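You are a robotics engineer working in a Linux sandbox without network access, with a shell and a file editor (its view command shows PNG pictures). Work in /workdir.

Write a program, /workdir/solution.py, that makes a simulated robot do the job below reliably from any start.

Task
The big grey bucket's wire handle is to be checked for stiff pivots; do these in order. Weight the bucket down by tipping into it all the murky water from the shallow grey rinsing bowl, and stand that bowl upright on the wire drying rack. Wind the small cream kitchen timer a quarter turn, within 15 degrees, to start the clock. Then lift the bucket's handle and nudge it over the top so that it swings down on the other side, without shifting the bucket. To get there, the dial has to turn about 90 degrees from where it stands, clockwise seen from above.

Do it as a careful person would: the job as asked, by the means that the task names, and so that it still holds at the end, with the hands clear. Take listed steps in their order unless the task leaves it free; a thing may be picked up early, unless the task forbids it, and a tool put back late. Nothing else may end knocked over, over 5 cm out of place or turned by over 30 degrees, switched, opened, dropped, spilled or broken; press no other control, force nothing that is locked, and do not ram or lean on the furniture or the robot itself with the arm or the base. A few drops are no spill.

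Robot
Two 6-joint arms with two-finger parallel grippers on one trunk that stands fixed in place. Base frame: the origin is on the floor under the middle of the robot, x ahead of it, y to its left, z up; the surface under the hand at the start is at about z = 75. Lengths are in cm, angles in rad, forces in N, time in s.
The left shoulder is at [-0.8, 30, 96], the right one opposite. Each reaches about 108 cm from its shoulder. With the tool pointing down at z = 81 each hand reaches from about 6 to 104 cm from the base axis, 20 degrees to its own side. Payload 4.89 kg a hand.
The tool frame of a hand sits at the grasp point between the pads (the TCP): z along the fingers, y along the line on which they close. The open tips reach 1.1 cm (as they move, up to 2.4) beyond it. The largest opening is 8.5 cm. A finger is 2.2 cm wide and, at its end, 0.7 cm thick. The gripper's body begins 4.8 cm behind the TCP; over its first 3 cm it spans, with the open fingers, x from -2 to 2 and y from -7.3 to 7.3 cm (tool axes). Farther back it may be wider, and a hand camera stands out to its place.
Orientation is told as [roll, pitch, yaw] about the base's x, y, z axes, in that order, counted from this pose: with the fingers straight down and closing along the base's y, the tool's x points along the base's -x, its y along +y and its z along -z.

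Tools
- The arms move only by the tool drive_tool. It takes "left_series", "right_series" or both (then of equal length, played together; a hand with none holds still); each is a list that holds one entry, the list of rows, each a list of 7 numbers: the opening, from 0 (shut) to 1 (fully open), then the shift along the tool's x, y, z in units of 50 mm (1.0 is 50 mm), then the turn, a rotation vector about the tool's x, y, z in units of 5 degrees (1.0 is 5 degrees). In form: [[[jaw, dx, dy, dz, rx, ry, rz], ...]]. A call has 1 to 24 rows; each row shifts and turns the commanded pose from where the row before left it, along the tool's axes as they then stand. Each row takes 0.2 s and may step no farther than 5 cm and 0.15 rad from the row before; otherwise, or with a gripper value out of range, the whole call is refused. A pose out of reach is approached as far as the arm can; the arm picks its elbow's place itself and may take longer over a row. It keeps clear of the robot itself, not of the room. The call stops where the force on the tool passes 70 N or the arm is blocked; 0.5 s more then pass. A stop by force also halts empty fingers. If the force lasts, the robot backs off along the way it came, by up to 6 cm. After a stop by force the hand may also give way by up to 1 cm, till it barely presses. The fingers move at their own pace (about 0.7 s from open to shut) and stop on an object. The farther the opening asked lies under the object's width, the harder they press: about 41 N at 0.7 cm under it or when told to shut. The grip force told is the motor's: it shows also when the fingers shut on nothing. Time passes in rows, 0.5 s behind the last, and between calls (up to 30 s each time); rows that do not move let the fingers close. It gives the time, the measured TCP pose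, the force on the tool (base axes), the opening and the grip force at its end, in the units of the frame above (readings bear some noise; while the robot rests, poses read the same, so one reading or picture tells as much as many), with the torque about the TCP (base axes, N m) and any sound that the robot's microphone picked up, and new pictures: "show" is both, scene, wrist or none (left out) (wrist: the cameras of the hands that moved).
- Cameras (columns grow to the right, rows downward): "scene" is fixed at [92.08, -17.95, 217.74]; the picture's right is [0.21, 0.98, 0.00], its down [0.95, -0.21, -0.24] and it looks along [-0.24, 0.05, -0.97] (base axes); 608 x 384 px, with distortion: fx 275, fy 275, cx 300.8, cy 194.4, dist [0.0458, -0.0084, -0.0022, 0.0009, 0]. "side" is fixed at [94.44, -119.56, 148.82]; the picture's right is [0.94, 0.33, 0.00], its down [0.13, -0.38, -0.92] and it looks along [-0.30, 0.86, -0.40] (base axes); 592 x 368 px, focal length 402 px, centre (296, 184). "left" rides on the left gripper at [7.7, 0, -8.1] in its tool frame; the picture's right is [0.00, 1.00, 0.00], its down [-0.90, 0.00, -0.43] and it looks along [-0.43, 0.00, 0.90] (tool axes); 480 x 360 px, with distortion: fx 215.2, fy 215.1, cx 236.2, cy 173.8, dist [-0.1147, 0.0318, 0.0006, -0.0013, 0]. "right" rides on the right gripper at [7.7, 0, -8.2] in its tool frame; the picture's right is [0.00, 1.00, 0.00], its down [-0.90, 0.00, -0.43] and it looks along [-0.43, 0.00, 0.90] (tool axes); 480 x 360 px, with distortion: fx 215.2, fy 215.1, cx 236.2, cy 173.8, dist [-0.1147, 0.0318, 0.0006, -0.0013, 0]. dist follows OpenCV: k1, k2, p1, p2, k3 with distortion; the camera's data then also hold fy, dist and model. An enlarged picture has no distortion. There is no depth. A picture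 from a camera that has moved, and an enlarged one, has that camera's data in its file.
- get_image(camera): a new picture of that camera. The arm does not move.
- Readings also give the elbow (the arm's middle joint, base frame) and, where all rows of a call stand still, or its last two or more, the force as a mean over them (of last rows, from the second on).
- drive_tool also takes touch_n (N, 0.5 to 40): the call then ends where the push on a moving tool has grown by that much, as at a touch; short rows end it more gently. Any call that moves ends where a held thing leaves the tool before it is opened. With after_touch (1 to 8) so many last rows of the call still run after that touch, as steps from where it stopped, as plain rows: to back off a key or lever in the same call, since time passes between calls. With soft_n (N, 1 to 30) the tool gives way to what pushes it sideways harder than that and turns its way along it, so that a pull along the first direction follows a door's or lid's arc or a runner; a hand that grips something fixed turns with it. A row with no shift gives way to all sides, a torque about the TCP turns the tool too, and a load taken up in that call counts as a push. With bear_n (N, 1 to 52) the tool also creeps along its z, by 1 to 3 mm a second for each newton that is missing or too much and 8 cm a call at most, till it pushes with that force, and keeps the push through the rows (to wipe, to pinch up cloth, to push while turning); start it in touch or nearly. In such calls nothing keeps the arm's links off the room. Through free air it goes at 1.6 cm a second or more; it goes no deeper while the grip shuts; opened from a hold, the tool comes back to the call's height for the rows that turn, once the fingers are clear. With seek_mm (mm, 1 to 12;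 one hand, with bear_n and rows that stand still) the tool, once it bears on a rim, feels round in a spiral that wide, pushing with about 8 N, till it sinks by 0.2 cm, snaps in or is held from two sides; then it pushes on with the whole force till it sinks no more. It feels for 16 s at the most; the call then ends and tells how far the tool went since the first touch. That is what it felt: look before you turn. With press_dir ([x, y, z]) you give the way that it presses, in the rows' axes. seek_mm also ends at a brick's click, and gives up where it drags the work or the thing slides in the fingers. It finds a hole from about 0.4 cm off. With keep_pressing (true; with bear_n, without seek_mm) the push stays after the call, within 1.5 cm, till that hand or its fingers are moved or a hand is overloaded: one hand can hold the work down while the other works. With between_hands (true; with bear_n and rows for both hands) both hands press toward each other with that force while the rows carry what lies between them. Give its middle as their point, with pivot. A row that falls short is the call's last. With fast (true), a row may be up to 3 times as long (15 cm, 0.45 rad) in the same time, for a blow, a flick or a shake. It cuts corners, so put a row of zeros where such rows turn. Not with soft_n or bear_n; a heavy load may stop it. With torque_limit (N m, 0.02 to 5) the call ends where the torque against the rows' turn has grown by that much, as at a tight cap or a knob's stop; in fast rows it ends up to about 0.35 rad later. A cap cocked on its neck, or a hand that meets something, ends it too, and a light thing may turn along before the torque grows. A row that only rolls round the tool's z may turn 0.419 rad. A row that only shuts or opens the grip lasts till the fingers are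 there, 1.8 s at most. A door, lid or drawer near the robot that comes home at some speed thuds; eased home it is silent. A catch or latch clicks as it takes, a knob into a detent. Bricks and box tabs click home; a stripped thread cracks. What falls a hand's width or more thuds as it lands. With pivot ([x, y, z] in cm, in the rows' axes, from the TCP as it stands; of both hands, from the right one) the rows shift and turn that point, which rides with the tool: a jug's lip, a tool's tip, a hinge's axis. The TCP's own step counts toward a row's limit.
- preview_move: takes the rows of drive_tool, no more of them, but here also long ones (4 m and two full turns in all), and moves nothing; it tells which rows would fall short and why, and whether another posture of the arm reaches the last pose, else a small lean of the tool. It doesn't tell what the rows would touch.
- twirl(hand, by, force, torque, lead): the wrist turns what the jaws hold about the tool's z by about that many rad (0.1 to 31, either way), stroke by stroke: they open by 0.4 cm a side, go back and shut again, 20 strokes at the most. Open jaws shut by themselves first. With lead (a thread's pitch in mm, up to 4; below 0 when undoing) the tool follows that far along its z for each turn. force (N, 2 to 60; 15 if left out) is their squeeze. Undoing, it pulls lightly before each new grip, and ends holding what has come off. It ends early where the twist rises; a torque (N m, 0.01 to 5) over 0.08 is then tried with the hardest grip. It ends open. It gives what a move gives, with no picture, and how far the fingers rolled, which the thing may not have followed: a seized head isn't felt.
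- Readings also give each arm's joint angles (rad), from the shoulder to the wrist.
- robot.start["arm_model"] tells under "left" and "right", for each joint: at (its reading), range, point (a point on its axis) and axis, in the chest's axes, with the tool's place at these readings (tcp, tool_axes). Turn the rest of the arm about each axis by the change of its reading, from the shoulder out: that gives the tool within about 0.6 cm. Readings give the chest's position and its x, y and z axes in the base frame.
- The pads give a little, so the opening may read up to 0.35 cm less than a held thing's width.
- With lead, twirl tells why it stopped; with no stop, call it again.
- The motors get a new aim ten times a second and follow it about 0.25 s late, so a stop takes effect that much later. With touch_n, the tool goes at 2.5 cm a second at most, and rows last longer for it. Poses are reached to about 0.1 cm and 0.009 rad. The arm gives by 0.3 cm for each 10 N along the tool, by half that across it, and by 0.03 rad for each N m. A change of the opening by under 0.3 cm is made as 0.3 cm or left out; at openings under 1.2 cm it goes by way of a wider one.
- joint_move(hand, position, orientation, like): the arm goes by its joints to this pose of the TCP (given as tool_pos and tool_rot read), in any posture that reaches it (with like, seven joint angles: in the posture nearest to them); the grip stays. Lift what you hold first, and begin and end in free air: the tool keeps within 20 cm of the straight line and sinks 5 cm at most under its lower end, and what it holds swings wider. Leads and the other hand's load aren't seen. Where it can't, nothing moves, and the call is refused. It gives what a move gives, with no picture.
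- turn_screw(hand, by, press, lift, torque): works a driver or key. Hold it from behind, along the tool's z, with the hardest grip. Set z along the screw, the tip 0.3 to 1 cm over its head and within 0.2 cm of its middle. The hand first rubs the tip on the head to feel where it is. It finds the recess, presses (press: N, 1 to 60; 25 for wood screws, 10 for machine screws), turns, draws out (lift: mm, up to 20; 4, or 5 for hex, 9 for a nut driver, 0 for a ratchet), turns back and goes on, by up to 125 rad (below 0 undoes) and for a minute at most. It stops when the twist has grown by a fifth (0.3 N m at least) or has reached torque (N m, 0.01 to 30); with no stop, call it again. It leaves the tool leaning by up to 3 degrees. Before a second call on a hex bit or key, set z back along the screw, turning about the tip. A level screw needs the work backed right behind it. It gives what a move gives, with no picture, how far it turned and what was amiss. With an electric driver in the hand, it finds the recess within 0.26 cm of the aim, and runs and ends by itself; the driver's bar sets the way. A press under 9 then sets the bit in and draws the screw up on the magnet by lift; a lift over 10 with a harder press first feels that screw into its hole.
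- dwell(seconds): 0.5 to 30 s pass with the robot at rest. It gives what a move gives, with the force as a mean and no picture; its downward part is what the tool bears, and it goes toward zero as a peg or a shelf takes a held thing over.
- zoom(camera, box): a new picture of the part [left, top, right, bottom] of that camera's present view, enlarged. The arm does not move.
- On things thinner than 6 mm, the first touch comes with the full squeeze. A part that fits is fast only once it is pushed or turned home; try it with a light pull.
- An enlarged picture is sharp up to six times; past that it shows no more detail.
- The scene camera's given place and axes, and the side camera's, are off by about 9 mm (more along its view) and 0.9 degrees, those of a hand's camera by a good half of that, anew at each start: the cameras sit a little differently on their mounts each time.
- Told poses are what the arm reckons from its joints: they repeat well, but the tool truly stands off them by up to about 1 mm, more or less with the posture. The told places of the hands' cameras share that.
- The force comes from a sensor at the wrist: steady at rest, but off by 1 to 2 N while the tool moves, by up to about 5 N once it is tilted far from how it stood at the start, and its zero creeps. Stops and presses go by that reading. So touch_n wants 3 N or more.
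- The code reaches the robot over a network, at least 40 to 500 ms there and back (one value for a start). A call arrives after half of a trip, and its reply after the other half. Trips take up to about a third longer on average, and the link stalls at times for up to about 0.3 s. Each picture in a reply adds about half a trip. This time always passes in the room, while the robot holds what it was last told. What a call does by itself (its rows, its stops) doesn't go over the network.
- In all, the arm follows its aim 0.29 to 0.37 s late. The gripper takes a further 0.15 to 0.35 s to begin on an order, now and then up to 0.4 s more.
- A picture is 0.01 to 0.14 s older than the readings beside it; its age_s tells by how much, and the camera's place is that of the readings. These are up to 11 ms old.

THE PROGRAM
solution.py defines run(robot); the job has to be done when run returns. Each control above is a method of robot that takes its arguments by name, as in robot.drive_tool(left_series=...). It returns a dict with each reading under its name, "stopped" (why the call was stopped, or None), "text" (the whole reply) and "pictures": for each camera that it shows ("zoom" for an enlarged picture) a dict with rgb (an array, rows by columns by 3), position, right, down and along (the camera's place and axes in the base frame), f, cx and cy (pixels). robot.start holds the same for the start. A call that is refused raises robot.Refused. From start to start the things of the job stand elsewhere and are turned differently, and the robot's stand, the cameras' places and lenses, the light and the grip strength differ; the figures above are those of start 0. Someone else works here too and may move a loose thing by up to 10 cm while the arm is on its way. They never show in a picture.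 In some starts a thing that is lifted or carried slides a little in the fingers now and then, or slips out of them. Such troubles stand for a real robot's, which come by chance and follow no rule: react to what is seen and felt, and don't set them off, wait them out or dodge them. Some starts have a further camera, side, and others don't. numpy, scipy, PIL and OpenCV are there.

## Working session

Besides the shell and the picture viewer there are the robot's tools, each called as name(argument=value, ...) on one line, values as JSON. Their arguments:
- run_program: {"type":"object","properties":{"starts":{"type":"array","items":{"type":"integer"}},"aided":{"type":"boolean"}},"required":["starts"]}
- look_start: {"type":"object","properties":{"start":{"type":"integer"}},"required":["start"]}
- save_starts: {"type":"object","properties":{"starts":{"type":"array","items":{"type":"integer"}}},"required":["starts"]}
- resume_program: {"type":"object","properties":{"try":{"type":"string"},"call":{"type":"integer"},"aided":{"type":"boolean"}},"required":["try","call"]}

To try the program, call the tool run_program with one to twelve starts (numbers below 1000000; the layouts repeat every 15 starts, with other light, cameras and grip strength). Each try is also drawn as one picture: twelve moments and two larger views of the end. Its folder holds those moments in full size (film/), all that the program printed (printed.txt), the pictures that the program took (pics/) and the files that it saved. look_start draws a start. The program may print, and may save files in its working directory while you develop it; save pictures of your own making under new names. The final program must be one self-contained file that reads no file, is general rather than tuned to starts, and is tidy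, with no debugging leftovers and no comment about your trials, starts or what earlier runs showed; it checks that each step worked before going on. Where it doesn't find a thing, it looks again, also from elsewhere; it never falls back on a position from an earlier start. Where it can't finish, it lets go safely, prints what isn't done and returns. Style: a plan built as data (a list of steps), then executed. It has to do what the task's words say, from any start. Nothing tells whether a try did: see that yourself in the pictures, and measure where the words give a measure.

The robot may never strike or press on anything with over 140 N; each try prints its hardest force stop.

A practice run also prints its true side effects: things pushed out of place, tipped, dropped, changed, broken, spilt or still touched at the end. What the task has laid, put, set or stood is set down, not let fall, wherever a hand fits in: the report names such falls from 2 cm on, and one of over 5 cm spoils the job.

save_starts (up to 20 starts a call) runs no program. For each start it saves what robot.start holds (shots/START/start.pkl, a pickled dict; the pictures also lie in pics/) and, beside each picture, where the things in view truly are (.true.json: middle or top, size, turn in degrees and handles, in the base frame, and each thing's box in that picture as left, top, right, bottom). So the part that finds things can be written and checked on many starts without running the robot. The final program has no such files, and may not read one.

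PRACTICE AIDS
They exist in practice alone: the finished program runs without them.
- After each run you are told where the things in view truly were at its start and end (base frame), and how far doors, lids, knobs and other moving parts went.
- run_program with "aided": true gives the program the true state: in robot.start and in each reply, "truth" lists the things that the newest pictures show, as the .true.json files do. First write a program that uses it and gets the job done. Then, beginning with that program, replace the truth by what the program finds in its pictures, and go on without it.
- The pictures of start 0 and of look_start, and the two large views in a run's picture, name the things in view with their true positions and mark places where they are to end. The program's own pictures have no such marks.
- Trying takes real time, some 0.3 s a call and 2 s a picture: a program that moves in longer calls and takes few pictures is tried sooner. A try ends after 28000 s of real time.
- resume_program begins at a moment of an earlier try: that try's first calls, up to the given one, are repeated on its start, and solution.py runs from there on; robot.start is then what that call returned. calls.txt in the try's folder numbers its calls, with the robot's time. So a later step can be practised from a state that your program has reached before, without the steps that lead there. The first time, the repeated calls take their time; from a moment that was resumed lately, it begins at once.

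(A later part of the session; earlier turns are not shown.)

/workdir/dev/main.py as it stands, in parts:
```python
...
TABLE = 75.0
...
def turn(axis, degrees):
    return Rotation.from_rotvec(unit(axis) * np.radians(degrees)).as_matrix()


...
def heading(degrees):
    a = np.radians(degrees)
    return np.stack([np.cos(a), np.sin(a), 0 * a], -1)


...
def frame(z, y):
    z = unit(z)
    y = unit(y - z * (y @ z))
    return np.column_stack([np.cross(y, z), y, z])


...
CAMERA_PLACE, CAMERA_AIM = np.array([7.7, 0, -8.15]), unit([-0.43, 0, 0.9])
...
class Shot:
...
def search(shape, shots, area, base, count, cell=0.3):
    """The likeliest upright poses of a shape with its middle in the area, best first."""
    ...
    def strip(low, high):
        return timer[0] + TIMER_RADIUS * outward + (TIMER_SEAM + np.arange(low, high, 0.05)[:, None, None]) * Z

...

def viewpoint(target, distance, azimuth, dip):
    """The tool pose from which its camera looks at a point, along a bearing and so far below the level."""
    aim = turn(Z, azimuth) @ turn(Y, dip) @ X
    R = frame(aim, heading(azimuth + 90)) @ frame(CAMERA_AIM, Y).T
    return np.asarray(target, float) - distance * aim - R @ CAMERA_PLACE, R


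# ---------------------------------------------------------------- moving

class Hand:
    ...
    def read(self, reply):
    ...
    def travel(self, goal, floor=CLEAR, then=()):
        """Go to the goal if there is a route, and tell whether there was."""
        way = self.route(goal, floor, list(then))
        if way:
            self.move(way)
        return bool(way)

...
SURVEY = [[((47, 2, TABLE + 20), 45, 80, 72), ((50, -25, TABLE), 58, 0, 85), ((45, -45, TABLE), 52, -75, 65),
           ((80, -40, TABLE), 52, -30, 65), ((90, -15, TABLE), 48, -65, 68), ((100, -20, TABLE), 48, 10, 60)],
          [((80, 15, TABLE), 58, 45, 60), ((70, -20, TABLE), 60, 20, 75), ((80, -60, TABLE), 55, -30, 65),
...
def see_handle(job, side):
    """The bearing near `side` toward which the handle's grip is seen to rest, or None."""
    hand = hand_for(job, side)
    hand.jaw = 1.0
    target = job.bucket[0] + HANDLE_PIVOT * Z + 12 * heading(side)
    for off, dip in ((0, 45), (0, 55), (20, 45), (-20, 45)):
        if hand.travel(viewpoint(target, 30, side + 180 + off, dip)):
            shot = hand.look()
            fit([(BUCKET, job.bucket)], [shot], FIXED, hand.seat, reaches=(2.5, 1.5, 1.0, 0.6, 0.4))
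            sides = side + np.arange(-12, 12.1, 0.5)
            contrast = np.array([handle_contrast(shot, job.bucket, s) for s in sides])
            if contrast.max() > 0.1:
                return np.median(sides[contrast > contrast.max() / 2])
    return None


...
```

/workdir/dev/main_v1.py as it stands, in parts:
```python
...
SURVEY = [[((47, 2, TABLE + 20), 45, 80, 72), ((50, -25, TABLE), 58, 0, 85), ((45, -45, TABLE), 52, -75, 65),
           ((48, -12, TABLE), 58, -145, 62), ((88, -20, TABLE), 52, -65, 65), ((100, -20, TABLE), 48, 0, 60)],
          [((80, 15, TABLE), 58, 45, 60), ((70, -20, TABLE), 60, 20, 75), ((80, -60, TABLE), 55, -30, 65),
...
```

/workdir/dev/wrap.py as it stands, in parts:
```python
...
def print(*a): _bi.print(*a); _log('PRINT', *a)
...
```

```bash
cd /workdir/runs; cut -c1-230 013_start38/log.txt | grep -v 'read_band\|tick_str'; for r in 30 31 35; do echo; grep 'watch\|survey\|see_handle \|bring_over\|push_over' 013_start$r/log.txt | cut -c1-230; done
```

```text
   0.0 == take the left arm out of the way
   8.2 == end True cpu 0.0 w 8.5
   8.2 == find the bowl, the bucket and the rack
  23.2   preview: right hand would fall short: row 4, 5 (row 4: joint 3 at its end (1 is at the shoulder); short by 6.2 cm and 0.122 rad; 
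  23.2   preview: right hand would fall short: row 4, 5 (row 4: joint 6 at its end (1 is at the shoulder); short by 10.9 cm and 1.902 rad;
  26.3   fit survey_table [3, 4, 5] | bowl q0.70 err [-0.17 -0.05  0.  ] yaw 0.1 tilt 0.0/0 | bucket q0.68 err [-0.14  0.03] yaw 0.2 | rack q0.76 err [-0.12 -0.08] yaw 0.3 seat [-0.18  0.09 -0.54] [ 0.1   0.26 -0.51]
  26.3   fit survey_table [3, 4, 5] | bowl q0.76 err [-0.18 -0.05  0.  ] yaw 0.4 tilt 0.0/0 | bucket q0.70 err [-0.15  0.02] yaw 0.4 | rack q0.77 err [-0.13 -0.08] yaw 0.3 seat [-0.19  0.11 -0.53] [ 0.13  0.27 -0.52]
  26.3   fit survey_table [6] | bowl q0.56 err [-0.18 -0.05  0.  ] yaw 0.4 tilt 0.0/0 | bucket q0.61 err [-0.15  0.02] yaw 0.4 | rack q0.48 err [-0.13 -0.08] yaw 0.3 seat [ 0.02  0.03 -0.16] [-1.29  0.14 -0.11]
  26.3 == end True cpu 8.9 w 8.5
  26.3 == take hold of the bowl
  41.6   refind find_again bowl [7] [0.78 0.76 0.25] err [-0.12 -0.09  0.  ] yaw -0.5 tilt 0.0/0
  44.0   refind find_again bowl [8] [0.74 0.74 0.14] err [-0.06 -0.11  0.  ] yaw -0.8 tilt 0.0/0
  51.6   watch 9 [0.35 0.26 0.25 0.4  0.36 0.67 0.28 0.34 0.4 ] err [-0.03 -0.09 -0.04] yaw -0.8 tilt 1.9/2 sag 1.5
  51.6 == end True cpu 0.8 w 1.48
  51.6 == tip the water into the bucket
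  55.6   watch 10 [0.33 0.3  0.33 0.42 0.68 0.34 0.38 0.43 0.33] err [-0.06 -0.16  0.01] yaw -0.9 tilt 0.6/1 sag 1.2
  60.0   watch 11 [0.34 0.28 0.36 0.42 0.56 0.78 0.43 0.32 0.35] err [-0.22 -0.13  0.06] yaw -1.0 tilt 0.3/0 sag 1.2
  60.0   refind bring_over_bucket bucket [11, 12] [0.47 0.38 0.34] err [-0.56 -0.07] yaw -4.2
  65.7   watch 13 [0.3  0.25 0.39 0.39 0.48 0.38 0.31 0.37 0.39] err [-0.56  0.02  0.  ] yaw -0.6 tilt 2.0/1 sag 1.9
  65.7   refind bring_over_bucket bucket [13, 14] [0.49 0.54 0.15] err [-0.43  0.09] yaw -1.9
  68.4   dwell [0.4, 0.1, -3.9]
  73.3   watch 15 [0.3  0.24 0.26 0.4  0.42 0.48 0.27 0.19 0.27] err [-0.14 -0.02  0.02] yaw 8.6 tilt 41.8/42 sag 0.9
  78.1   watch 16 [0.26 0.26 0.24 0.4  0.52 0.65 0.29 0.19 0.19] err [-0.1   0.04 -0.06] yaw 47.7 tilt 74.7/75 sag 1.3
  81.8   watch 17 [0.28 0.33 0.33 0.3  0.51 0.61 0.33 0.22 0.29] err [-0.21 -0.09  0.11] yaw -47.9 tilt 105.5/105 sag 1.1
  84.4   dwell [-0.8, -1.7, -0.5]
  86.6   dwell [-0.7, -1.4, -0.6]
  93.4   dwell [-0.1, 0.3, -0.5]
  93.4 PRINT bowl tipped to 105 degrees, about 340 ml poured
  93.4 == end True cpu 2.2 w 1.48
  93.4 == stand the bowl on the rack
  93.4   watch 18 [0.31 0.25 0.37 0.39 0.54 0.33 0.35 0.31 0.4 ] err [-0.65 -0.04  0.04] yaw -0.7 tilt 1.8/0 sag 2.0
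 101.0   watch 19 [0.28 0.32 0.35 0.39 0.52 0.65 0.37 0.47 0.39] err [ 0.07 -0.02  0.07] yaw -0.2 tilt 2.6/2 sag 1.2
 101.0   refind rack_bowl rack [19] [0.7  0.67 0.51] err [-0.29 -0.02] yaw -0.3
 104.7   watch 20 [0.27 0.28 0.29 0.34 0.78 0.76 0.3  0.28 0.29] err [0.09 0.04 0.09] yaw -0.6 tilt 0.2/1 sag 1.2
 107.5   watch 21 [0.28 0.32 0.3  0.38 0.77 0.79 0.28 0.26 0.18] err [ 0.08 -0.05  0.07] yaw -0.0 tilt 0.2/1 sag 1.2
 111.5   STOP stopped in row 14 (right hand): the force on the tool changed by as much as was asked; the commanded pose now  [0.2, -0.5, -0.4] 1.48
 116.7   refind find_again bowl [22] [0.67 0.46 0.22] err [-0.07  0.05 -0.01] yaw -0.9 tilt 0.2/0
 116.7 == end True cpu 1.6 w 4.68
 116.7 == find the timer and read its dial
 138.6 == end True cpu 2.7 w 8.46
 138.6 == wind the timer a quarter turn
 142.0   refind find_again timer [33] [0.74 0.73 0.23] err [-0.06 -0.09] yaw 0.0
 158.7   dial_turn [94.55  0.96]
 158.7 PRINT dial turned by 95 degrees
 158.7 == end True cpu 0.3 w 8.5
 158.7 == swing the bucket's handle over
 173.3   fit see_handle [38] | bucket q0.74 err [-0.24 -0.05] yaw 2.1 seat [-0.19 -0.1  -0.69] [-0.03  0.21 -0.56]
 173.3   see_handle -176 -177.42222813182204 contrast 0.30
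 178.1   refind push_over bucket [39] [0.62 0.61 0.32] err [-0.39  0.02] yaw -4.3
 190.3   preview: right hand would fall short: row 4, 5 (row 4: joint 3 at its end (1 is at the shoulder); short by 4.3 cm and 0.506 rad; 
 190.3   preview: right hand would fall short: row 4, 5 (row 4: joint 3 at its end (1 is at the shoulder); short by 8.9 cm and 1.047 rad; 
 190.3   preview: right hand would fall short: row 4, 5 (row 4: joint 3 at its end (1 is at the shoulder); short by 1.4 cm and 0.175 rad; 
 190.3   preview: right hand would fall short: row 4, 5 (row 4: joint 6 at its end (1 is at the shoulder); short by 4.3 cm and 0.593 rad; 
 190.3   preview: right hand would fall short: row 3, 4, 5 (row 3: joint 3 at its end (1 is at the shoulder); short by 0.4 cm and 0.035 ra
 190.3   preview: right hand would fall short: row 4, 5 (row 4: joint 3 at its end (1 is at the shoulder); short by 6.1 cm and 0.803 rad; 
 190.3   preview: right hand would fall short: row 4, 5 (row 4: joint 3 at its end (1 is at the shoulder); short by 1.4 cm and 0.14 rad; n
 190.3   preview: right hand would fall short: row 4, 5 (row 4: joint 3, 6 at its end (1 is at the shoulder); short by 6.9 cm and 0.908 ra
 190.3   see_handle 3 None contrast -9.00
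 190.3 PRINT swing the bucket's handle over: the handle does not hang on the other side
 190.3 == end False cpu 0.8 w 0.0
 190.3 == step back
 195.2 == end True cpu 0.0 w 8.5
 195.2 == swing the bucket's handle over
 206.7   fit see_handle [42] | bucket q0.71 err [-0.2  -0.02] yaw 1.4 seat [-0.17 -0.12 -0.61] [-0.11  0.26 -0.56]
 209.0   fit see_handle [43] | bucket q0.79 err [-0.2  -0.02] yaw 1.4 seat [-0.18 -0.07 -0.66] [ 0.    0.22 -0.56]
 211.3   fit see_handle [44] | bucket q0.76 err [-0.2  -0.02] yaw 1.4 seat [-0.19 -0.16 -0.45] [-0.25  0.26 -0.51]
 214.2   fit see_handle [45] | bucket q0.66 err [-0.2  -0.02] yaw 1.4 seat [-0.19 -0.26 -0.58] [-0.33  0.26 -0.53]
 214.2   see_handle -177 None contrast -0.07
 214.2   preview: right hand would fall short: row 4, 5 (row 4: joint 3 at its end (1 is at the shoulder); short by 12.1 cm and 0.733 rad;
 214.2   preview: right hand would fall short: row 4, 5 (row 4: joint 3 at its end (1 is at the shoulder); short by 5.4 cm and 0.401 rad; 
 214.2   preview: right hand would fall short: row 4, 5 (row 4: joint 6 at its end (1 is at the shoulder); short by 9.5 cm and 0.646 rad; 
 214.2   preview: right hand would fall short: row 4, 5 (row 4: joint 3 at its end (1 is at the shoulder); short by 1.7 cm and 0.14 rad; n
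 214.2   preview: right hand would fall short: row 4, 5 (row 4: joint 3 at its end (1 is at the shoulder); short by 13.4 cm and 0.716 rad;
 214.2   preview: right hand would fall short: row 4, 5 (row 4: joint 3 at its end (1 is at the shoulder); short by 7.9 cm and 0.646 rad; 
 214.2   preview: right hand would fall short: row 4, 5 (row 4: joint 3 at its end (1 is at the shoulder); short by 1.8 cm and 0.122 rad; 
 214.2   preview: right hand would fall short: row 4, 5 (row 4: joint 6 at its end (1 is at the shoulder); short by 13.9 cm and 0.977 rad;
 214.2   see_handle 3 None contrast -9.00
 214.2 PRINT swing the bucket's handle over: the handle does not hang on the other side
 214.2 == end False cpu 0.8 w 8.5
 214.2 == step back
 218.7 == end True cpu 0.0 w 8.5
 218.7 == swing the bucket's handle over
 230.1   fit see_handle [48] | bucket q0.82 err [-0.19 -0.04] yaw 0.8 seat [-0.18 -0.19 -0.53] [-0.24  0.23 -0.56]
 232.4   fit see_handle [49] | bucket q0.76 err [-0.19 -0.04] yaw 0.8 seat [-0.21 -0.01 -0.7 ] [ 0.07  0.22 -0.52]
 234.7   fit see_handle [50] | bucket q0.74 err [-0.19 -0.04] yaw 0.8 seat [-0.2  -0.11 -0.49] [-0.21  0.25 -0.5 ]
 237.6   fit see_handle [51] | bucket q0.70 err [-0.19 -0.04] yaw 0.8 seat [-0.2  -0.27 -0.51] [-0.37  0.24 -0.53]
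 237.6   see_handle -177 None contrast -0.06
 237.6   preview: right hand would fall short: row 4, 5 (row 4: joint 3 at its end (1 is at the shoulder); short by 12.1 cm and 0.733 rad;
 237.6   preview: right hand would fall short: row 4, 5 (row 4: joint 3 at its end (1 is at the shoulder); short by 5.3 cm and 0.401 rad; 
 237.6   preview: right hand would fall short: row 4, 5 (row 4: joint 6 at its end (1 is at the shoulder); short by 9.7 cm and 0.646 rad; 
 237.6   preview: right hand would fall short: row 4, 5 (row 4: joint 3 at its end (1 is at the shoulder); short by 1.7 cm and 0.122 rad; 
 237.6   preview: right hand would fall short: row 4, 5 (row 4: joint 3 at its end (1 is at the shoulder); short by 13.4 cm and 0.733 rad;
 237.6   preview: right hand would fall short: row 4, 5 (row 4: joint 3 at its end (1 is at the shoulder); short by 7.8 cm and 0.663 rad; 
 237.6   preview: right hand would fall short: row 4, 5 (row 4: joint 3 at its end (1 is at the shoulder); short by 1.6 cm and 0.105 rad; 
 237.6   preview: right hand would fall short: row 4, 5 (row 4: joint 6 at its end (1 is at the shoulder); short by 13.7 cm and 0.96 rad; 
 237.6   see_handle 3 None contrast -9.00
 237.6 PRINT swing the bucket's handle over: the handle does not hang on the other side
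 237.6 == end False cpu 0.7 w 8.5
 237.6 == step back
 242.1 == end True cpu 0.0 w 8.5
 242.1 == let go safely
 245.9 == end True cpu 0.0 w 8.5
 245.9 PRINT not done: swing the bucket's handle over; take the hands clear

  24.7   fit survey_table [3, 4, 5] | bowl q0.66 err [0.11 0.22 0.  ] yaw 1.9 tilt 0.0/0 | bucket q0.63 err [-0.09  0.2 ] yaw -0.7 | rack q0.70 err [-0.01  0.19] yaw 0.4 seat [ 0.42 -0.09 -0.35] [-0.4   0.08  0.08]
  24.7   fit survey_table [3, 4, 5] | bowl q0.64 err [0.14 0.19 0.  ] yaw 2.2 tilt 0.0/0 | bucket q0.59 err [-0.11  0.21] yaw 0.3 | rack q0.68 err [0.01 0.18] yaw 0.5 seat [ 0.4  -0.1  -0.38] [-0.42  0.07  0.09]
  24.7   fit survey_table [6] | bowl q0.63 err [0.14 0.19 0.  ] yaw 2.2 tilt 0.0/0 | bucket q0.68 err [-0.11  0.21] yaw 0.3 | rack q0.49 err [0.01 0.18] yaw 0.5 seat [ 0.    0.01 -0.44] [-0.19  0.82 -0.1 ]
  50.3   watch 9 [0.32 0.33 0.3  0.26 0.58 0.4  0.39 0.38 0.41] err [-0.13 -0.24 -0.29] yaw -0.5 tilt 3.1/1 sag 3.0
  54.2   watch 10 [0.22 0.26 0.3  0.37 0.6  0.43 0.41 0.46 0.48] err [-0.19 -0.21  0.12] yaw 0.1 tilt 3.1/4 sag 0.7
  58.8   watch 11 [0.32 0.33 0.34 0.44 0.7  0.37 0.32 0.5  0.45] err [-0.29 -0.03  0.03] yaw 0.4 tilt 0.4/1 sag 1.0
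  58.8   refind bring_over_bucket bucket [11, 12] [0.57 0.55 0.32] err [0.02 0.09] yaw 1.5
  64.2   watch 13 [0.25 0.32 0.4  0.34 0.48 0.36 0.4  0.43 0.36] err [-0.17  0.03 -0.22] yaw 0.6 tilt 1.7/1 sag 2.2
  64.2   refind bring_over_bucket bucket [13, 14] [0.6  0.59 0.41] err [-0.17  0.3 ] yaw 1.1
  71.5   watch 15 [0.25 0.33 0.48 0.52 0.28 0.23 0.17 0.18 0.28] err [-0.2   0.2  -0.23] yaw 11.6 tilt 40.1/42 sag 5.0
  77.2   watch 16 [0.27 0.38 0.27 0.57 0.24 0.25 0.21 0.28 0.26] err [-0.22  0.24 -0.11] yaw 51.5 tilt 75.8/77 sag 5.1
  80.8   watch 17 [0.27 0.36 0.62 0.66 0.31 0.26 0.35 0.23 0.36] err [-0.18  0.22  0.03] yaw -46.4 tilt 105.2/106 sag 5.0
  92.2   watch 18 [0.28 0.33 0.44 0.52 0.32 0.25 0.33 0.29 0.35] err [-0.16 -0.03 -0.21] yaw -0.6 tilt 0.2/1 sag 5.1
  99.5   watch 19 [0.22 0.33 0.41 0.6  0.34 0.24 0.17 0.34 0.34] err [ 0.11  0.15 -0.08] yaw -0.6 tilt 1.1/2 sag 4.2
 103.0   watch 20 [0.32 0.36 0.52 0.68 0.36 0.26 0.29 0.34 0.35] err [ 0.06  0.13 -0.12] yaw -1.3 tilt 0.2/1 sag 4.2
 105.8   watch 21 [0.29 0.37 0.67 0.69 0.33 0.25 0.27 0.35 0.34] err [ 0.15  0.13 -0.02] yaw -1.4 tilt 0.9/2 sag 4.7
 175.3   fit see_handle [38] | bucket q0.48 err [-0.11  0.08] yaw 2.3 seat [ 0.04 -0.15  0.25] [-0.51 -0.03  0.08]
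 175.3   see_handle -89 -89.4567257793447 contrast 0.43
 179.7   refind push_over bucket [39] [0.67 0.68 0.51] err [-0.1   0.21] yaw 0.3
 202.7   fit see_handle [40] | bucket q0.58 err [-0.11  0.08] yaw 2.3 seat [ 0.46 -0.08  0.17] [-0.03 -0.03 -0.09]
 202.7   see_handle 91 87.5432742206553 contrast 0.31

  23.9   fit survey_table [3, 4, 5] | bowl q0.71 err [0.06 0.13 0.  ] yaw -0.5 tilt 0.0/0 | bucket q0.60 err [-0.14  0.19] yaw -2.6 | rack q0.75 err [0.02 0.05] yaw 0.3 seat [ 0.54 -0.09 -0.43] [-0.29  0.42  0.4 ]
  23.9   fit survey_table [3, 4, 5] | bowl q0.69 err [0.13 0.14 0.  ] yaw -0.6 tilt 0.0/0 | bucket q0.71 err [-0.05  0.24] yaw 1.2 | rack q0.80 err [0.03 0.07] yaw 0.1 seat [ 0.51 -0.03 -0.51] [-0.27  0.46  0.44]
  23.9   fit survey_table [6] | bowl q0.34 err [0.13 0.14 0.  ] yaw -0.6 tilt 0.0/0 | bucket q0.63 err [-0.05  0.24] yaw 1.2 | rack q0.49 err [0.03 0.07] yaw 0.1 seat [-0.01  0.   -1.1 ] [-0.06 -0.    0.54]
  49.0   watch 9 [0.28 0.28 0.29 0.53 0.59 0.61 0.39 0.36 0.4 ] err [-0.12 -0.13  0.07] yaw 1.1 tilt 2.6/2 sag 2.0
  52.9   watch 10 [0.3  0.32 0.28 0.41 0.71 0.73 0.42 0.48 0.48] err [-0.19 -0.16  0.07] yaw 1.0 tilt 0.0/1 sag 1.9
  57.1   watch 11 [0.23 0.34 0.32 0.38 0.51 0.44 0.43 0.33 0.38] err [-0.51 -0.05  0.06] yaw 1.3 tilt 1.6/1 sag 2.0
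  57.1   refind bring_over_bucket bucket [11, 12] [0.57 0.6  0.19] err [-0.12  0.07] yaw -7.9
  62.3   watch 13 [0.34 0.32 0.25 0.38 0.42 0.67 0.38 0.38 0.42] err [-0.26  0.09  0.02] yaw 0.9 tilt 1.7/1 sag 2.1
  62.3   refind bring_over_bucket bucket [13, 14] [0.54 0.52 0.31] err [-0.23  0.27] yaw 0.5
  69.6   watch 15 [0.3  0.29 0.27 0.32 0.41 0.65 0.31 0.3  0.3 ] err [-0.17  0.11 -0.04] yaw 10.4 tilt 39.8/40 sag 2.1
  75.1   watch 16 [0.37 0.29 0.48 0.44 0.55 0.53 0.34 0.23 0.25] err [-0.26  0.33 -0.  ] yaw 49.1 tilt 73.4/75 sag 2.3
  78.7   watch 17 [0.42 0.39 0.37 0.37 0.52 0.38 0.35 0.22 0.38] err [-0.26  0.45  0.13] yaw -47.0 tilt 104.9/107 sag 2.4
  92.0   watch 18 [0.33 0.26 0.36 0.32 0.51 0.34 0.36 0.33 0.45] err [-0.18 -0.   -0.25] yaw 0.5 tilt 0.6/2 sag 2.5
  99.1   watch 19 [0.31 0.29 0.3  0.32 0.46 0.69 0.2  0.28 0.21] err [0.21 0.15 0.  ] yaw -0.2 tilt 1.6/2 sag 2.0
 102.6   watch 20 [0.35 0.3  0.29 0.29 0.77 0.79 0.34 0.25 0.27] err [0.29 0.18 0.1 ] yaw 0.0 tilt 0.5/1 sag 1.6
 105.2   watch 21 [0.38 0.31 0.36 0.36 0.72 0.74 0.35 0.25 0.19] err [0.32 0.16 0.05] yaw -0.6 tilt 0.2/1 sag 1.8
 170.1   fit see_handle [38] | bucket q0.73 err [-0.1   0.05] yaw 6.9 seat [ 0.51 -0.08 -0.43] [-0.22  0.22  0.1 ]
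 170.1   see_handle -71 -77.34470354907076 contrast 0.43
 174.9   refind push_over bucket [39] [0.66 0.68 0.3 ] err [-0.04  0.39] yaw 1.3
 198.1   fit see_handle [40] | bucket q0.63 err [-0.1   0.05] yaw 6.9 seat [-0.02  0.16 -0.77] [-0.04 -0.26 -0.06]
 198.1   see_handle 103 101.90529645092924 contrast 0.29

  27.8   fit survey_table [3, 4, 5] | bowl q0.31 err [0.52 0.77 0.  ] yaw 20.6 tilt 0.0/0 | bucket q0.79 err [0.02 0.1 ] yaw 0.7 | rack q0.77 err [ 0.   -0.08] yaw 0.3 seat [ 1.07 -0.26  0.19] [-0.31  0.24 -0.52]
  27.8   fit survey_table [3, 4, 5] | bowl q0.60 err [0.  0.1 0. ] yaw 0.6 tilt 0.0/0 | bucket q0.81 err [-0.06  0.1 ] yaw 1.7 | rack q0.81 err [-0.   -0.09] yaw 0.3 seat [ 1.09 -0.19  0.23] [-0.22  0.27 -0.63]
  27.8   fit survey_table [6] | bowl q0.32 err [0.  0.1 0. ] yaw 0.6 tilt 0.0/0 | bucket q0.53 err [-0.06  0.1 ] yaw 1.7 | rack q0.60 err [-0.   -0.09] yaw 0.3 seat [ 0.08  0.03 -0.9 ] [-0.34  0.14  1.23]
  55.1   watch 9 [0.28 0.2  0.31 0.41 0.57 0.19 0.24 0.27 0.28] err [-0.14 -0.22 -0.06] yaw -2.2 tilt 0.8/1 sag 1.0
  59.3   watch 10 [0.31 0.25 0.24 0.37 0.62 0.38 0.35 0.26 0.33] err [-0.09 -0.23 -0.05] yaw -1.8 tilt 0.2/0 sag 1.2
  63.9   watch 11 [0.34 0.19 0.22 0.41 0.57 0.34 0.26 0.22 0.37] err [-0.1  -0.06 -0.02] yaw -2.3 tilt 0.4/1 sag 1.2
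  63.9   refind bring_over_bucket bucket [11, 12] [0.69 0.66 0.23] err [-0.25 -0.16] yaw -1.0
  69.9   watch 13 [0.25 0.37 0.31 0.48 0.42 0.27 0.32 0.31 0.26] err [-0.04 -0.13 -0.  ] yaw -2.5 tilt 4.6/3 sag 5.9
  69.9   refind bring_over_bucket bucket [13, 14] [0.5  0.48 0.22] err [-0.45  0.04] yaw 2.4
  77.7   watch 15 [0.2  0.28 0.46 0.47 0.36 0.23 0.23 0.16 0.22] err [-0.18 -0.03 -0.16] yaw 6.3 tilt 39.6/39 sag 5.5
  82.8   watch 16 [0.28 0.24 0.29 0.25 0.62 0.21 0.21 0.22 0.22] err [-0.1   0.07 -0.1 ] yaw 43.7 tilt 74.3/74 sag 2.1
  86.6   watch 17 [0.28 0.27 0.48 0.53 0.71 0.35 0.26 0.19 0.21] err [-0.15  0.07  0.03] yaw -48.3 tilt 105.2/105 sag 1.9
  98.6   watch 18 [0.29 0.26 0.44 0.59 0.39 0.35 0.3  0.19 0.3 ] err [-0.1  -0.13 -0.23] yaw -2.9 tilt 3.2/3 sag 4.8
 104.8   watch 19 [0.25 0.31 0.49 0.6  0.29 0.36 0.21 0.19 0.21] err [ 0.13  0.1  -0.07] yaw -3.0 tilt 1.3/2 sag 5.2
 108.6   watch 20 [0.26 0.37 0.51 0.65 0.31 0.38 0.17 0.21 0.28] err [ 0.03  0.09 -0.13] yaw -4.0 tilt 0.6/1 sag 6.0
 111.7   watch 21 [0.27 0.4  0.47 0.71 0.25 0.31 0.28 0.16 0.22] err [ 0.09  0.14 -0.  ] yaw -3.8 tilt 0.1/1 sag 5.9
 180.8   fit see_handle [38] | bucket q0.74 err [-0.1   0.01] yaw 0.2 seat [ 1.08 -0.16  0.38] [-0.16  0.09 -0.91]
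 180.8   see_handle -90 -89.78935273070583 contrast 0.36
 185.8   refind push_over bucket [39] [0.52 0.51 0.3 ] err [-0.4  -0.27] yaw -4.7
 210.0   fit see_handle [40] | bucket q0.73 err [-0.1   0.01] yaw 0.2 seat [-0.77  0.04 -0.93] [-0.12  0.06  0.07]
 210.0   see_handle 90 89.71064726929417 contrast 0.37
```

```bash
cd /workdir/dev; python - <<'E'
s=open('main.py').read()
def rep(a,b,n=1):
    global s
    assert s.count(a)>=1,a
    s=s.replace(a,b)
def block(start,end,new):
    global s
    a=s.index(start); b=s.index(end,a); s=s[:a]+new+s[b:]
block("def viewpoint","# ---------------------------------------------------------------- moving",'''def viewpoint(target, distance, azimuth, dip, steeper=0):
    """The tool pose from which its camera sees a point along a bearing and so far below the level.

    The camera looks right at the point, or steeper down by so much.
    """
    sight, aim = (turn(Z, azimuth) @ turn(Y, angle) @ X for angle in (dip, dip + steeper))
    R = frame(aim, heading(azimuth + 90)) @ frame(CAMERA_AIM, Y).T
    return np.asarray(target, float) - distance * sight - R @ CAMERA_PLACE, R


''')
rep("((90, -15, TABLE), 48, -65, 68)","((88, -20, TABLE), 52, -65, 65)")
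rep("""    for off, dip in ((0, 45), (0, 55), (20, 45), (-20, 45)):
        if hand.travel(viewpoint(target, 30, side + 180 + off, dip)):""","""    for off, dip, steeper in ((0, 45, 0), (0, 48, 17), (20, 52, 13), (-20, 52, 13)):
        if hand.travel(viewpoint(target, 30, side + 180 + off, dip, steeper)):""")
open('main.py','w').write(s)
E
cat main.py wrap.py > ../solution.py; python -c "import main"
cat > summ.py <<'E'
import sys,re,glob,numpy as np
def nums(s): return [float(x) for x in re.findall(r'-?\d+\.?\d*',s)]
for d in sorted(glob.glob(f'/workdir/runs/{sys.argv[1]}*'),key=lambda p:(p.split('_')[0],int(p.split('start')[-1]))):
    try: L=open(d+'/log.txt').read().split('\n')
    except FileNotFoundError: continue
    o=[d.split('/')[-1]]
    sv=[l for l in L if 'fit survey' in l]
    if len(sv)>1: o.append('sv%d '%(len(sv)-1)+'/'.join(re.findall(r'q(\d\.\d+)',sv[-2])))
    for key,pat in (('bowl','refind find_again bowl'),('bkt','refind bring_over'),('rack','refind rack_bowl'),('tim','refind find_again timer'),('rb','refind read_band'),('push','refind push')):
        ls=[l for l in L if pat in l]
        if not ls: continue
        q=[max(nums(re.findall(r'\[(.*?)\]',l)[1])) for l in ls]
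        e=[np.linalg.norm(nums(re.findall(r'err \[(.*?)\]',l)[0])) for l in ls if 'err [' in l]
        o.append('%s%d q%.2f e%.1f%s'%(key,len(ls),min(q),max(e or [0]),' NONE' if any(l.endswith('None') for l in ls) else ''))
    ls=[l for l in L if ' watch ' in l]
    if ls: o.append('watch q%.2f e%.1f sag%.0f'%(min(max(nums(re.findall(r'\[(.*?)\]',l)[0])) for l in ls),max([np.linalg.norm(nums(re.findall(r'err \[(.*?)\]',l)[0])) for l in ls if 'err [' in l] or [0]),max(nums(l)[-1] for l in ls)))
    t=[nums(l)[-1] for l in L if 'tick_strength' in l]
    if t: o.append('tick%d %.2f'%(len(t),min(t)))
    o+= ['dial '+re.findall(r'\[(.*?)\]',l)[0].strip() for l in L if 'dial_turn' in l]
    o.append('hc '+'/'.join(l.split()[-1] for l in L if '  see_handle' in l))
    o.append('prev%d'%sum('preview:' in l for l in L))
    print(' | '.join(o))
    for l in L:
        if ('PRINT' in l and not re.search('bowl tipped|dial turned|all done',l)) or ('STOP' in l and 'as much as was asked' not in l): print('     ',l[:200])
E
python summ.py 013
```

```text
013_start30 | sv2 0.64/0.59/0.68 | bowl3 q0.71 e0.2 | bkt2 q0.57 e0.3 | rack1 q0.59 e0.0 | tim1 q0.68 e0.3 | rb6 q0.41 e0.3 | push1 q0.68 e0.2 | watch q0.48 e0.4 sag5 | tick6 0.50 | dial 94.01  0.95 | hc 0.43/0.31 | prev5
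013_start31 | sv2 0.69/0.71/0.80 | bowl3 q0.53 e0.1 | bkt2 q0.54 e0.4 | rack1 q0.64 e0.2 | tim1 q0.69 e0.1 | rb6 q0.55 e0.2 | push1 q0.68 e0.4 | watch q0.51 e0.5 sag2 | tick6 0.48 | dial 94.21  0.96 | hc 0.43/0.29 | prev2
013_start35 | sv2 0.60/0.81/0.81 | bowl3 q0.41 e1.5 | bkt2 q0.50 e0.5 | rack1 q0.64 e0.1 | tim1 q0.67 e0.2 | rb6 q0.52 e0.2 | push1 q0.52 e0.5 | watch q0.47 e0.3 sag6 | tick6 0.50 | dial 94.92  0.96 | hc 0.36/0.37 | prev3
013_start38 | sv2 0.76/0.70/0.77 | bowl3 q0.67 e0.1 | bkt2 q0.47 e0.6 | rack1 q0.70 e0.3 | tim1 q0.74 e0.1 | rb6 q0.55 e0.2 | push1 q0.62 e0.4 | watch q0.48 e0.7 sag2 | tick6 0.50 | dial 94.55  0.96 | hc 0.30/-9.00/-0.07/-9.00/-0.06/-9.00 | prev26
       190.3 PRINT swing the bucket's handle over: the handle does not hang on the other side
       214.2 PRINT swing the bucket's handle over: the handle does not hang on the other side
       237.6 PRINT swing the bucket's handle over: the handle does not hang on the other side
       245.9 PRINT not done: swing the bucket's handle over; take the hands clear
```

run_program(starts=[32,33,34,36,37,39,40,41,42,53], aided=true)

```text
start 32: the program ran to its end; ended at 231 s after 139 calls; force stops 0; side effects: none; picture: runs/014_start32/film.png
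truly, at the start (base frame, cm): grey rinsing bowl middle [99.7, -17.0, 78.2], turned -50.0 degrees; slop bucket middle [47.0, 15.0, 88.2], turned 0.0 degrees; wire drying rack top [38.0, -18.0, 77.2], turned -90.0 degrees; dial middle [39.0, -46.4, 79.8], turned to 0.0 degrees (shut 0.0, open 355.0); slop bucket handle middle [47.0, 1.7, 98.8], turned to 93.0 degrees (shut 93.0, open -93.0)
truly, at the end (base frame, cm): grey rinsing bowl middle [38.0, -18.2, 80.4], turned 91.0 degrees; slop bucket middle [47.0, 15.0, 88.2], turned 0.0 degrees; wire drying rack top [38.0, -18.0, 77.2], turned -90.0 degrees; dial middle [39.2, -46.6, 79.8], turned to 87.6 degrees (shut 0.0, open 355.0); slop bucket handle middle [47.0, 28.3, 98.8], turned to -93.0 degrees (shut 93.0, open -93.0); leopard spotted pot middle [64.7, -28.7, 84.5], turned -90.0 degrees; kitchen timer middle [39.2, -46.6, 76.7], turned 25.0 degrees
truly, parts that move: dial turns from 0 (shut) to 355 (open) degrees: 0 at the start, 0 to 93.5 on the way, 87.6 at the end; slop bucket handle turns from 93 (shut) to -93 (open) degrees: 93 at the start, -93 to 93 on the way, -93 at the end; lilac turntable turns from 0 (shut) to 360 (open) degrees: -0 at the start, -0 to -0 on the way, -0 at the end; kitchen scale tare button slides from 0 (shut) to 2 (open) mm: -0 at the start, -0 to -0 on the way, -0 at the end
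bowl tipped to 105 degrees, about 370 ml poured
dial turned by 93 degrees
all done

start 33: the program ran to its end; ended at 291 s after 147 calls; force stops 0; side effects: none; picture: runs/014_start33/film.png
truly, at the start (base frame, cm): grey rinsing bowl middle [99.7, -22.0, 78.2], turned -50.0 degrees; slop bucket middle [47.0, 10.0, 88.2], turned 0.0 degrees; wire drying rack top [38.0, -23.0, 77.2], turned -90.0 degrees; dial middle [36.5, -57.1, 79.8], turned to 0.0 degrees (shut 0.0, open 355.0); slop bucket handle middle [47.0, -3.3, 98.8], turned to 93.0 degrees (shut 93.0, open -93.0)
truly, at the end (base frame, cm): grey rinsing bowl middle [37.9, -22.9, 80.4], turned 87.0 degrees; slop bucket middle [47.0, 10.0, 88.2], turned 0.0 degrees; wire drying rack top [38.0, -23.0, 77.2], turned -90.0 degrees; dial middle [37.0, -57.0, 79.8], turned to 84.1 degrees (shut 0.0, open 355.0); slop bucket handle middle [47.0, 23.3, 98.8], turned to -93.0 degrees (shut 93.0, open -93.0); leopard spotted pot middle [64.7, -33.7, 84.5], turned -90.0 degrees; wire drying rack middle [38.0, -23.0, 76.1], turned -90.0 degrees; lilac turntable middle [63.9, -35.4, 78.2], turned to -0.0 degrees (shut 0.0, open 360.0); kitchen timer middle [37.0, -57.0, 76.7], turned -10.0 degrees
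truly, parts that move: dial turns from 0 (shut) to 355 (open) degrees: 0 at the start, 0 to 91.3 on the way, 84.1 at the end; slop bucket handle turns from 93 (shut) to -93 (open) degrees: 93 at the start, -93 to 93 on the way, -93 at the end; lilac turntable turns from 0 (shut) to 360 (open) degrees: -0 at the start, -0 to -0 on the way, -0 at the end; kitchen scale tare button slides from 0 (shut) to 2 (open) mm: -0 at the start, -0 to -0 on the way, -0 at the end
bowl tipped to 106 degrees, about 370 ml poured
dial turned by 91 degrees
all done

start 34: the program ran to its end; ended at 195 s after 129 calls; force stops 0; side effects: none; picture: runs/014_start34/film.png
truly, at the start (base frame, cm): grey rinsing bowl middle [104.7, -22.0, 78.2], turned -50.0 degrees; slop bucket middle [48.8, 10.8, 88.2], turned 3.0 degrees; wire drying rack top [43.0, -23.0, 77.2], turned -90.0 degrees; dial middle [32.5, -46.0, 79.8], turned to 0.0 degrees (shut 0.0, open 355.0); slop bucket handle middle [49.5, -2.5, 98.8], turned to 93.0 degrees (shut 93.0, open -93.0)
truly, at the end (base frame, cm): grey rinsing bowl middle [43.2, -23.1, 80.4], turned 88.0 degrees; slop bucket middle [48.8, 10.8, 88.2], turned 3.0 degrees; wire drying rack top [43.0, -23.0, 77.2], turned -90.0 degrees; dial middle [32.8, -46.1, 79.8], turned to 83.9 degrees (shut 0.0, open 355.0); slop bucket handle middle [48.1, 24.0, 98.8], turned to -93.0 degrees (shut 93.0, open -93.0); kitchen timer middle [32.8, -46.1, 76.7], turned 22.0 degrees; wire drying rack middle [43.0, -23.0, 76.1], turned -90.0 degrees; leopard spotted pot middle [69.7, -33.7, 84.5], turned -90.0 degrees
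truly, parts that move: dial turns from 0 (shut) to 355 (open) degrees: 0 at the start, 0 to 89.5 on the way, 83.9 at the end; slop bucket handle turns from 93 (shut) to -93 (open) degrees: 93 at the start, -93 to 93 on the way, -93 at the end; lilac turntable turns from 0 (shut) to 360 (open) degrees: -0 at the start, -0 to -0 on the way, -0 at the end; kitchen scale tare button slides from 0 (shut) to 2 (open) mm: -0 at the start, -0 to -0 on the way, -0 at the end
bowl tipped to 105 degrees, about 420 ml poured
dial turned by 88 degrees
all done

start 36: the program ran to its end; ended at 301 s after 145 calls; force stops 0; side effects: none; picture: runs/014_start36/film.png
truly, at the start (base frame, cm): grey rinsing bowl middle [99.7, -22.0, 78.2], turned -50.0 degrees; slop bucket middle [43.7, 9.9, 88.2], turned 6.0 degrees; wire drying rack top [38.0, -23.0, 77.2], turned -90.0 degrees; dial middle [40.9, -54.1, 79.8], turned to 0.0 degrees (shut 0.0, open 355.0); slop bucket handle middle [45.1, -3.3, 98.8], turned to 93.0 degrees (shut 93.0, open -93.0)
truly, at the end (base frame, cm): grey rinsing bowl middle [37.6, -23.1, 80.4], turned 90.0 degrees; slop bucket middle [43.7, 9.9, 88.2], turned 6.0 degrees; wire drying rack top [38.0, -23.0, 77.2], turned -90.0 degrees; dial middle [40.9, -54.2, 79.8], turned to 86.6 degrees (shut 0.0, open 355.0); slop bucket handle middle [42.3, 23.1, 98.8], turned to -93.0 degrees (shut 93.0, open -93.0); leopard spotted pot middle [64.7, -33.7, 84.5], turned -90.0 degrees; wire drying rack middle [38.0, -23.0, 76.1], turned -90.0 degrees; kitchen timer middle [40.9, -54.2, 76.7], turned -76.0 degrees; lilac turntable middle [63.9, -35.4, 78.2], turned to -0.0 degrees (shut 0.0, open 360.0)
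truly, parts that move: dial turns from 0 (shut) to 355 (open) degrees: 0 at the start, 0 to 93.8 on the way, 86.6 at the end; slop bucket handle turns from 93 (shut) to -93 (open) degrees: 93 at the start, -93 to 93 on the way, -93 at the end; lilac turntable turns from 0 (shut) to 360 (open) degrees: -0 at the start, -0 to -0 on the way, -0 at the end; kitchen scale tare button slides from 0 (shut) to 2 (open) mm: -0 at the start, -0 to -0 on the way, -0 at the end
bowl tipped to 105 degrees, about 270 ml poured
dial turned by 93 degrees
all done

start 37: the program ran to its end; ended at 194 s after 128 calls; force stops 0; side effects: none; picture: runs/014_start37/film.png
truly, at the start (base frame, cm): grey rinsing bowl middle [99.7, -17.0, 78.2], turned -50.0 degrees; slop bucket middle [47.0, 15.0, 88.2], turned 0.0 degrees; wire drying rack top [38.0, -18.0, 77.2], turned -90.0 degrees; dial middle [39.0, -39.1, 79.8], turned to 0.0 degrees (shut 0.0, open 355.0); slop bucket handle middle [47.0, 1.7, 98.8], turned to 93.0 degrees (shut 93.0, open -93.0)
truly, at the end (base frame, cm): grey rinsing bowl middle [37.7, -18.0, 80.4], turned 92.0 degrees; slop bucket middle [47.0, 15.0, 88.2], turned 0.0 degrees; wire drying rack top [38.0, -18.0, 77.2], turned -90.0 degrees; dial middle [38.9, -39.2, 79.8], turned to 89.3 degrees (shut 0.0, open 355.0); slop bucket handle middle [47.0, 28.3, 98.8], turned to -93.0 degrees (shut 93.0, open -93.0); kitchen timer middle [38.9, -39.2, 76.7], turned -84.0 degrees; leopard spotted pot middle [64.7, -28.7, 84.5], turned -90.0 degrees; wire drying rack middle [38.0, -18.0, 76.1], turned -90.0 degrees; lilac turntable middle [63.9, -30.4, 78.2], turned to -0.0 degrees (shut 0.0, open 360.0)
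truly, parts that move: dial turns from 0 (shut) to 355 (open) degrees: 0 at the start, 0 to 94.6 on the way, 89.3 at the end; slop bucket handle turns from 93 (shut) to -93 (open) degrees: 93 at the start, -93 to 93 on the way, -93 at the end; lilac turntable turns from 0 (shut) to 360 (open) degrees: -0 at the start, -0 to -0 on the way, -0 at the end; kitchen scale tare button slides from 0 (shut) to 2 (open) mm: -0 at the start, -0 to -0 on the way, -0 at the end
bowl tipped to 105 degrees, about 300 ml poured
dial turned by 94 degrees
all done

start 39: the program ran to its end; ended at 205 s after 129 calls; force stops 0; side effects: none; picture: runs/014_start39/film.png
truly, at the start (base frame, cm): grey rinsing bowl middle [99.7, -17.0, 78.2], turned -50.0 degrees; slop bucket middle [47.0, 15.0, 88.2], turned 0.0 degrees; wire drying rack top [38.0, -18.0, 77.2], turned -90.0 degrees; dial middle [44.7, -51.6, 79.8], turned to 0.0 degrees (shut 0.0, open 355.0); slop bucket handle middle [47.0, 1.7, 98.8], turned to 93.0 degrees (shut 93.0, open -93.0)
truly, at the end (base frame, cm): grey rinsing bowl middle [37.8, -17.9, 80.4], turned 90.0 degrees; slop bucket middle [47.0, 15.0, 88.2], turned 0.0 degrees; wire drying rack top [38.0, -18.0, 77.2], turned -90.0 degrees; dial middle [44.9, -51.6, 79.8], turned to 87.3 degrees (shut 0.0, open 355.0); slop bucket handle middle [47.0, 28.3, 98.8], turned to -93.0 degrees (shut 93.0, open -93.0); leopard spotted pot middle [64.7, -28.7, 84.5], turned -90.0 degrees; kitchen timer middle [44.9, -51.6, 76.7], turned 172.0 degrees; wire drying rack middle [38.0, -18.0, 76.1], turned -90.0 degrees
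truly, parts that move: dial turns from 0 (shut) to 355 (open) degrees: 0 at the start, 0 to 92.9 on the way, 87.3 at the end; slop bucket handle turns from 93 (shut) to -93 (open) degrees: 93 at the start, -93 to 93 on the way, -93 at the end; lilac turntable turns from 0 (shut) to 360 (open) degrees: -0 at the start, -0 to -0 on the way, -0 at the end; kitchen scale tare button slides from 0 (shut) to 2 (open) mm: -0 at the start, -0 to -0 on the way, -0 at the end
bowl tipped to 106 degrees, about 320 ml poured
dial turned by 92 degrees
all done

start 40: the program ran to its end; ended at 301 s after 197 calls; force stops 0; side effects: none; picture: runs/014_start40/film.png
truly, at the start (base frame, cm): grey rinsing bowl middle [99.7, -22.0, 78.2], turned -50.0 degrees; slop bucket middle [47.0, 10.0, 88.2], turned 0.0 degrees; wire drying rack top [38.0, -23.0, 77.2], turned -90.0 degrees; dial middle [36.6, -62.0, 79.8], turned to 0.0 degrees (shut 0.0, open 355.0); slop bucket handle middle [47.0, -3.3, 98.8], turned to 93.0 degrees (shut 93.0, open -93.0)
truly, at the end (base frame, cm): grey rinsing bowl middle [37.8, -23.0, 80.4], turned 89.0 degrees; slop bucket middle [47.0, 10.0, 88.2], turned 0.0 degrees; wire drying rack top [38.0, -23.0, 77.2], turned -90.0 degrees; dial middle [36.6, -62.1, 79.8], turned to 88.7 degrees (shut 0.0, open 355.0); slop bucket handle middle [47.0, 23.3, 98.8], turned to -93.0 degrees (shut 93.0, open -93.0); leopard spotted pot middle [64.7, -33.7, 84.5], turned -90.0 degrees; wire drying rack middle [38.0, -23.0, 76.1], turned -90.0 degrees; lilac turntable middle [63.9, -35.4, 78.2], turned to -0.0 degrees (shut 0.0, open 360.0)
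truly, parts that move: dial turns from 0 (shut) to 355 (open) degrees: 0 at the start, 0 to 94.8 on the way, 88.7 at the end; slop bucket handle turns from 93 (shut) to -93 (open) degrees: 93 at the start, -93 to 93 on the way, -93 at the end; lilac turntable turns from 0 (shut) to 360 (open) degrees: -0 at the start, -0 to -0 on the way, -0 at the end; kitchen scale tare button slides from 0 (shut) to 2 (open) mm: -0 at the start, -0 to -0 on the way, -0 at the end
bowl tipped to 105 degrees, about 310 ml poured
dial turned by 93 degrees
all done

start 41: the program ran to its end; ended at 275 s after 192 calls; force stops 0; side effects: none; picture: runs/014_start41/film.png
truly, at the start (base frame, cm): grey rinsing bowl middle [99.7, -22.0, 78.2], turned -50.0 degrees; slop bucket middle [47.0, 10.0, 88.2], turned 0.0 degrees; wire drying rack top [38.0, -23.0, 77.2], turned -90.0 degrees; dial middle [45.8, -66.7, 79.8], turned to 0.0 degrees (shut 0.0, open 355.0); slop bucket handle middle [47.0, -3.3, 98.8], turned to 93.0 degrees (shut 93.0, open -93.0)
truly, at the end (base frame, cm): grey rinsing bowl middle [38.0, -23.0, 80.4], turned 89.0 degrees; slop bucket middle [47.0, 10.0, 88.2], turned 0.0 degrees; wire drying rack top [38.0, -23.0, 77.2], turned -90.0 degrees; dial middle [46.0, -66.7, 79.8], turned to 89.1 degrees (shut 0.0, open 355.0); slop bucket handle middle [47.0, 23.3, 98.8], turned to -93.0 degrees (shut 93.0, open -93.0); leopard spotted pot middle [64.7, -33.7, 84.5], turned -90.0 degrees; wire drying rack middle [38.0, -23.0, 76.1], turned -90.0 degrees; lilac turntable middle [63.9, -35.4, 78.2], turned to -0.0 degrees (shut 0.0, open 360.0)
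truly, parts that move: dial turns from 0 (shut) to 355 (open) degrees: 0 at the start, 0 to 95.2 on the way, 89.1 at the end; slop bucket handle turns from 93 (shut) to -93 (open) degrees: 93 at the start, -93 to 93 on the way, -93 at the end; lilac turntable turns from 0 (shut) to 360 (open) degrees: -0 at the start, -0 to -0 on the way, -0 at the end; kitchen scale tare button slides from 0 (shut) to 2 (open) mm: -0 at the start, -0 to -0 on the way, -0 at the end
bowl tipped to 103 degrees, about 340 ml poured
dial turned by 94 degrees
all done

start 42: the program ran to its end; ended at 230 s after 133 calls; force stops 0; side effects: none; picture: runs/014_start42/film.png
truly, at the start (base frame, cm): grey rinsing bowl middle [104.7, -17.0, 78.2], turned -50.0 degrees; slop bucket middle [52.0, 15.0, 88.2], turned 0.0 degrees; wire drying rack top [43.0, -18.0, 77.2], turned -90.0 degrees; dial middle [50.6, -50.6, 79.8], turned to 0.0 degrees (shut 0.0, open 355.0); slop bucket handle middle [52.0, 1.7, 98.8], turned to 93.0 degrees (shut 93.0, open -93.0)
truly, at the end (base frame, cm): grey rinsing bowl middle [43.2, -18.0, 80.4], turned 93.0 degrees; slop bucket middle [52.0, 15.0, 88.2], turned 0.0 degrees; wire drying rack top [43.0, -18.0, 77.2], turned -90.0 degrees; dial middle [50.9, -50.4, 79.8], turned to 84.5 degrees (shut 0.0, open 355.0); slop bucket handle middle [52.0, 28.3, 98.8], turned to -93.0 degrees (shut 93.0, open -93.0); kitchen timer middle [50.9, -50.4, 76.7], turned -7.0 degrees; leopard spotted pot middle [69.7, -28.7, 84.5], turned -90.0 degrees; wire drying rack middle [43.0, -18.0, 76.1], turned -90.0 degrees
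truly, parts that move: dial turns from 0 (shut) to 355 (open) degrees: 0 at the start, 0 to 91.2 on the way, 84.5 at the end; slop bucket handle turns from 93 (shut) to -93 (open) degrees: 93 at the start, -93 to 93 on the way, -93 at the end; lilac turntable turns from 0 (shut) to 360 (open) degrees: -0 at the start, -0 to -0 on the way, -0 at the end; kitchen scale tare button slides from 0 (shut) to 2 (open) mm: -0 at the start, -0 to -0 on the way, -0 at the end
bowl tipped to 106 degrees, about 340 ml poured
dial turned by 90 degrees
all done

start 53: the program ran to its end; ended at 264 s after 196 calls; force stops 0; side effects: none; picture: runs/014_start53/film.png
truly, at the start (base frame, cm): grey rinsing bowl middle [99.7, -22.0, 78.2], turned -50.0 degrees; slop bucket middle [45.0, 6.3, 88.2], turned -88.0 degrees; wire drying rack top [38.0, -23.0, 77.2], turned -90.0 degrees; dial middle [40.5, -44.9, 79.8], turned to 0.0 degrees (shut 0.0, open 355.0); slop bucket handle middle [31.7, 5.7, 98.8], turned to 93.0 degrees (shut 93.0, open -93.0)
truly, at the end (base frame, cm): grey rinsing bowl middle [37.8, -22.8, 80.4], turned 91.0 degrees; slop bucket middle [45.0, 6.3, 88.2], turned -87.0 degrees; wire drying rack top [38.0, -23.0, 77.2], turned -90.0 degrees; dial middle [40.5, -44.9, 79.8], turned to 83.6 degrees (shut 0.0, open 355.0); slop bucket handle middle [31.7, 5.7, 98.8], turned to 93.0 degrees (shut 93.0, open -93.0); leopard spotted pot middle [64.7, -33.7, 84.5], turned -90.0 degrees; kitchen timer middle [40.5, -44.9, 76.7], turned -1.0 degrees; wire drying rack middle [38.0, -23.0, 76.1], turned -90.0 degrees; lilac turntable middle [63.9, -35.4, 78.2], turned to -0.0 degrees (shut 0.0, open 360.0)
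truly, parts that move: dial turns from 0 (shut) to 355 (open) degrees: 0 at the start, 0 to 94.5 on the way, 83.6 at the end; slop bucket handle turns from 93 (shut) to -93 (open) degrees: 93 at the start, 93 to 93 on the way, 93 at the end; lilac turntable turns from 0 (shut) to 360 (open) degrees: -0 at the start, -0 to -0 on the way, -0 at the end; kitchen scale tare button slides from 0 (shut) to 2 (open) mm: -0 at the start, -0 to -0 on the way, -0 at the end
bowl tipped to 105 degrees, about 290 ml poured
dial turned by 94 degrees
swing the bucket's handle over: the bucket's handle not found
swing the bucket's handle over: the bucket's handle not found
swing the bucket's handle over: the bucket's handle not found
not done: swing the bucket's handle over; take the hands clear
```

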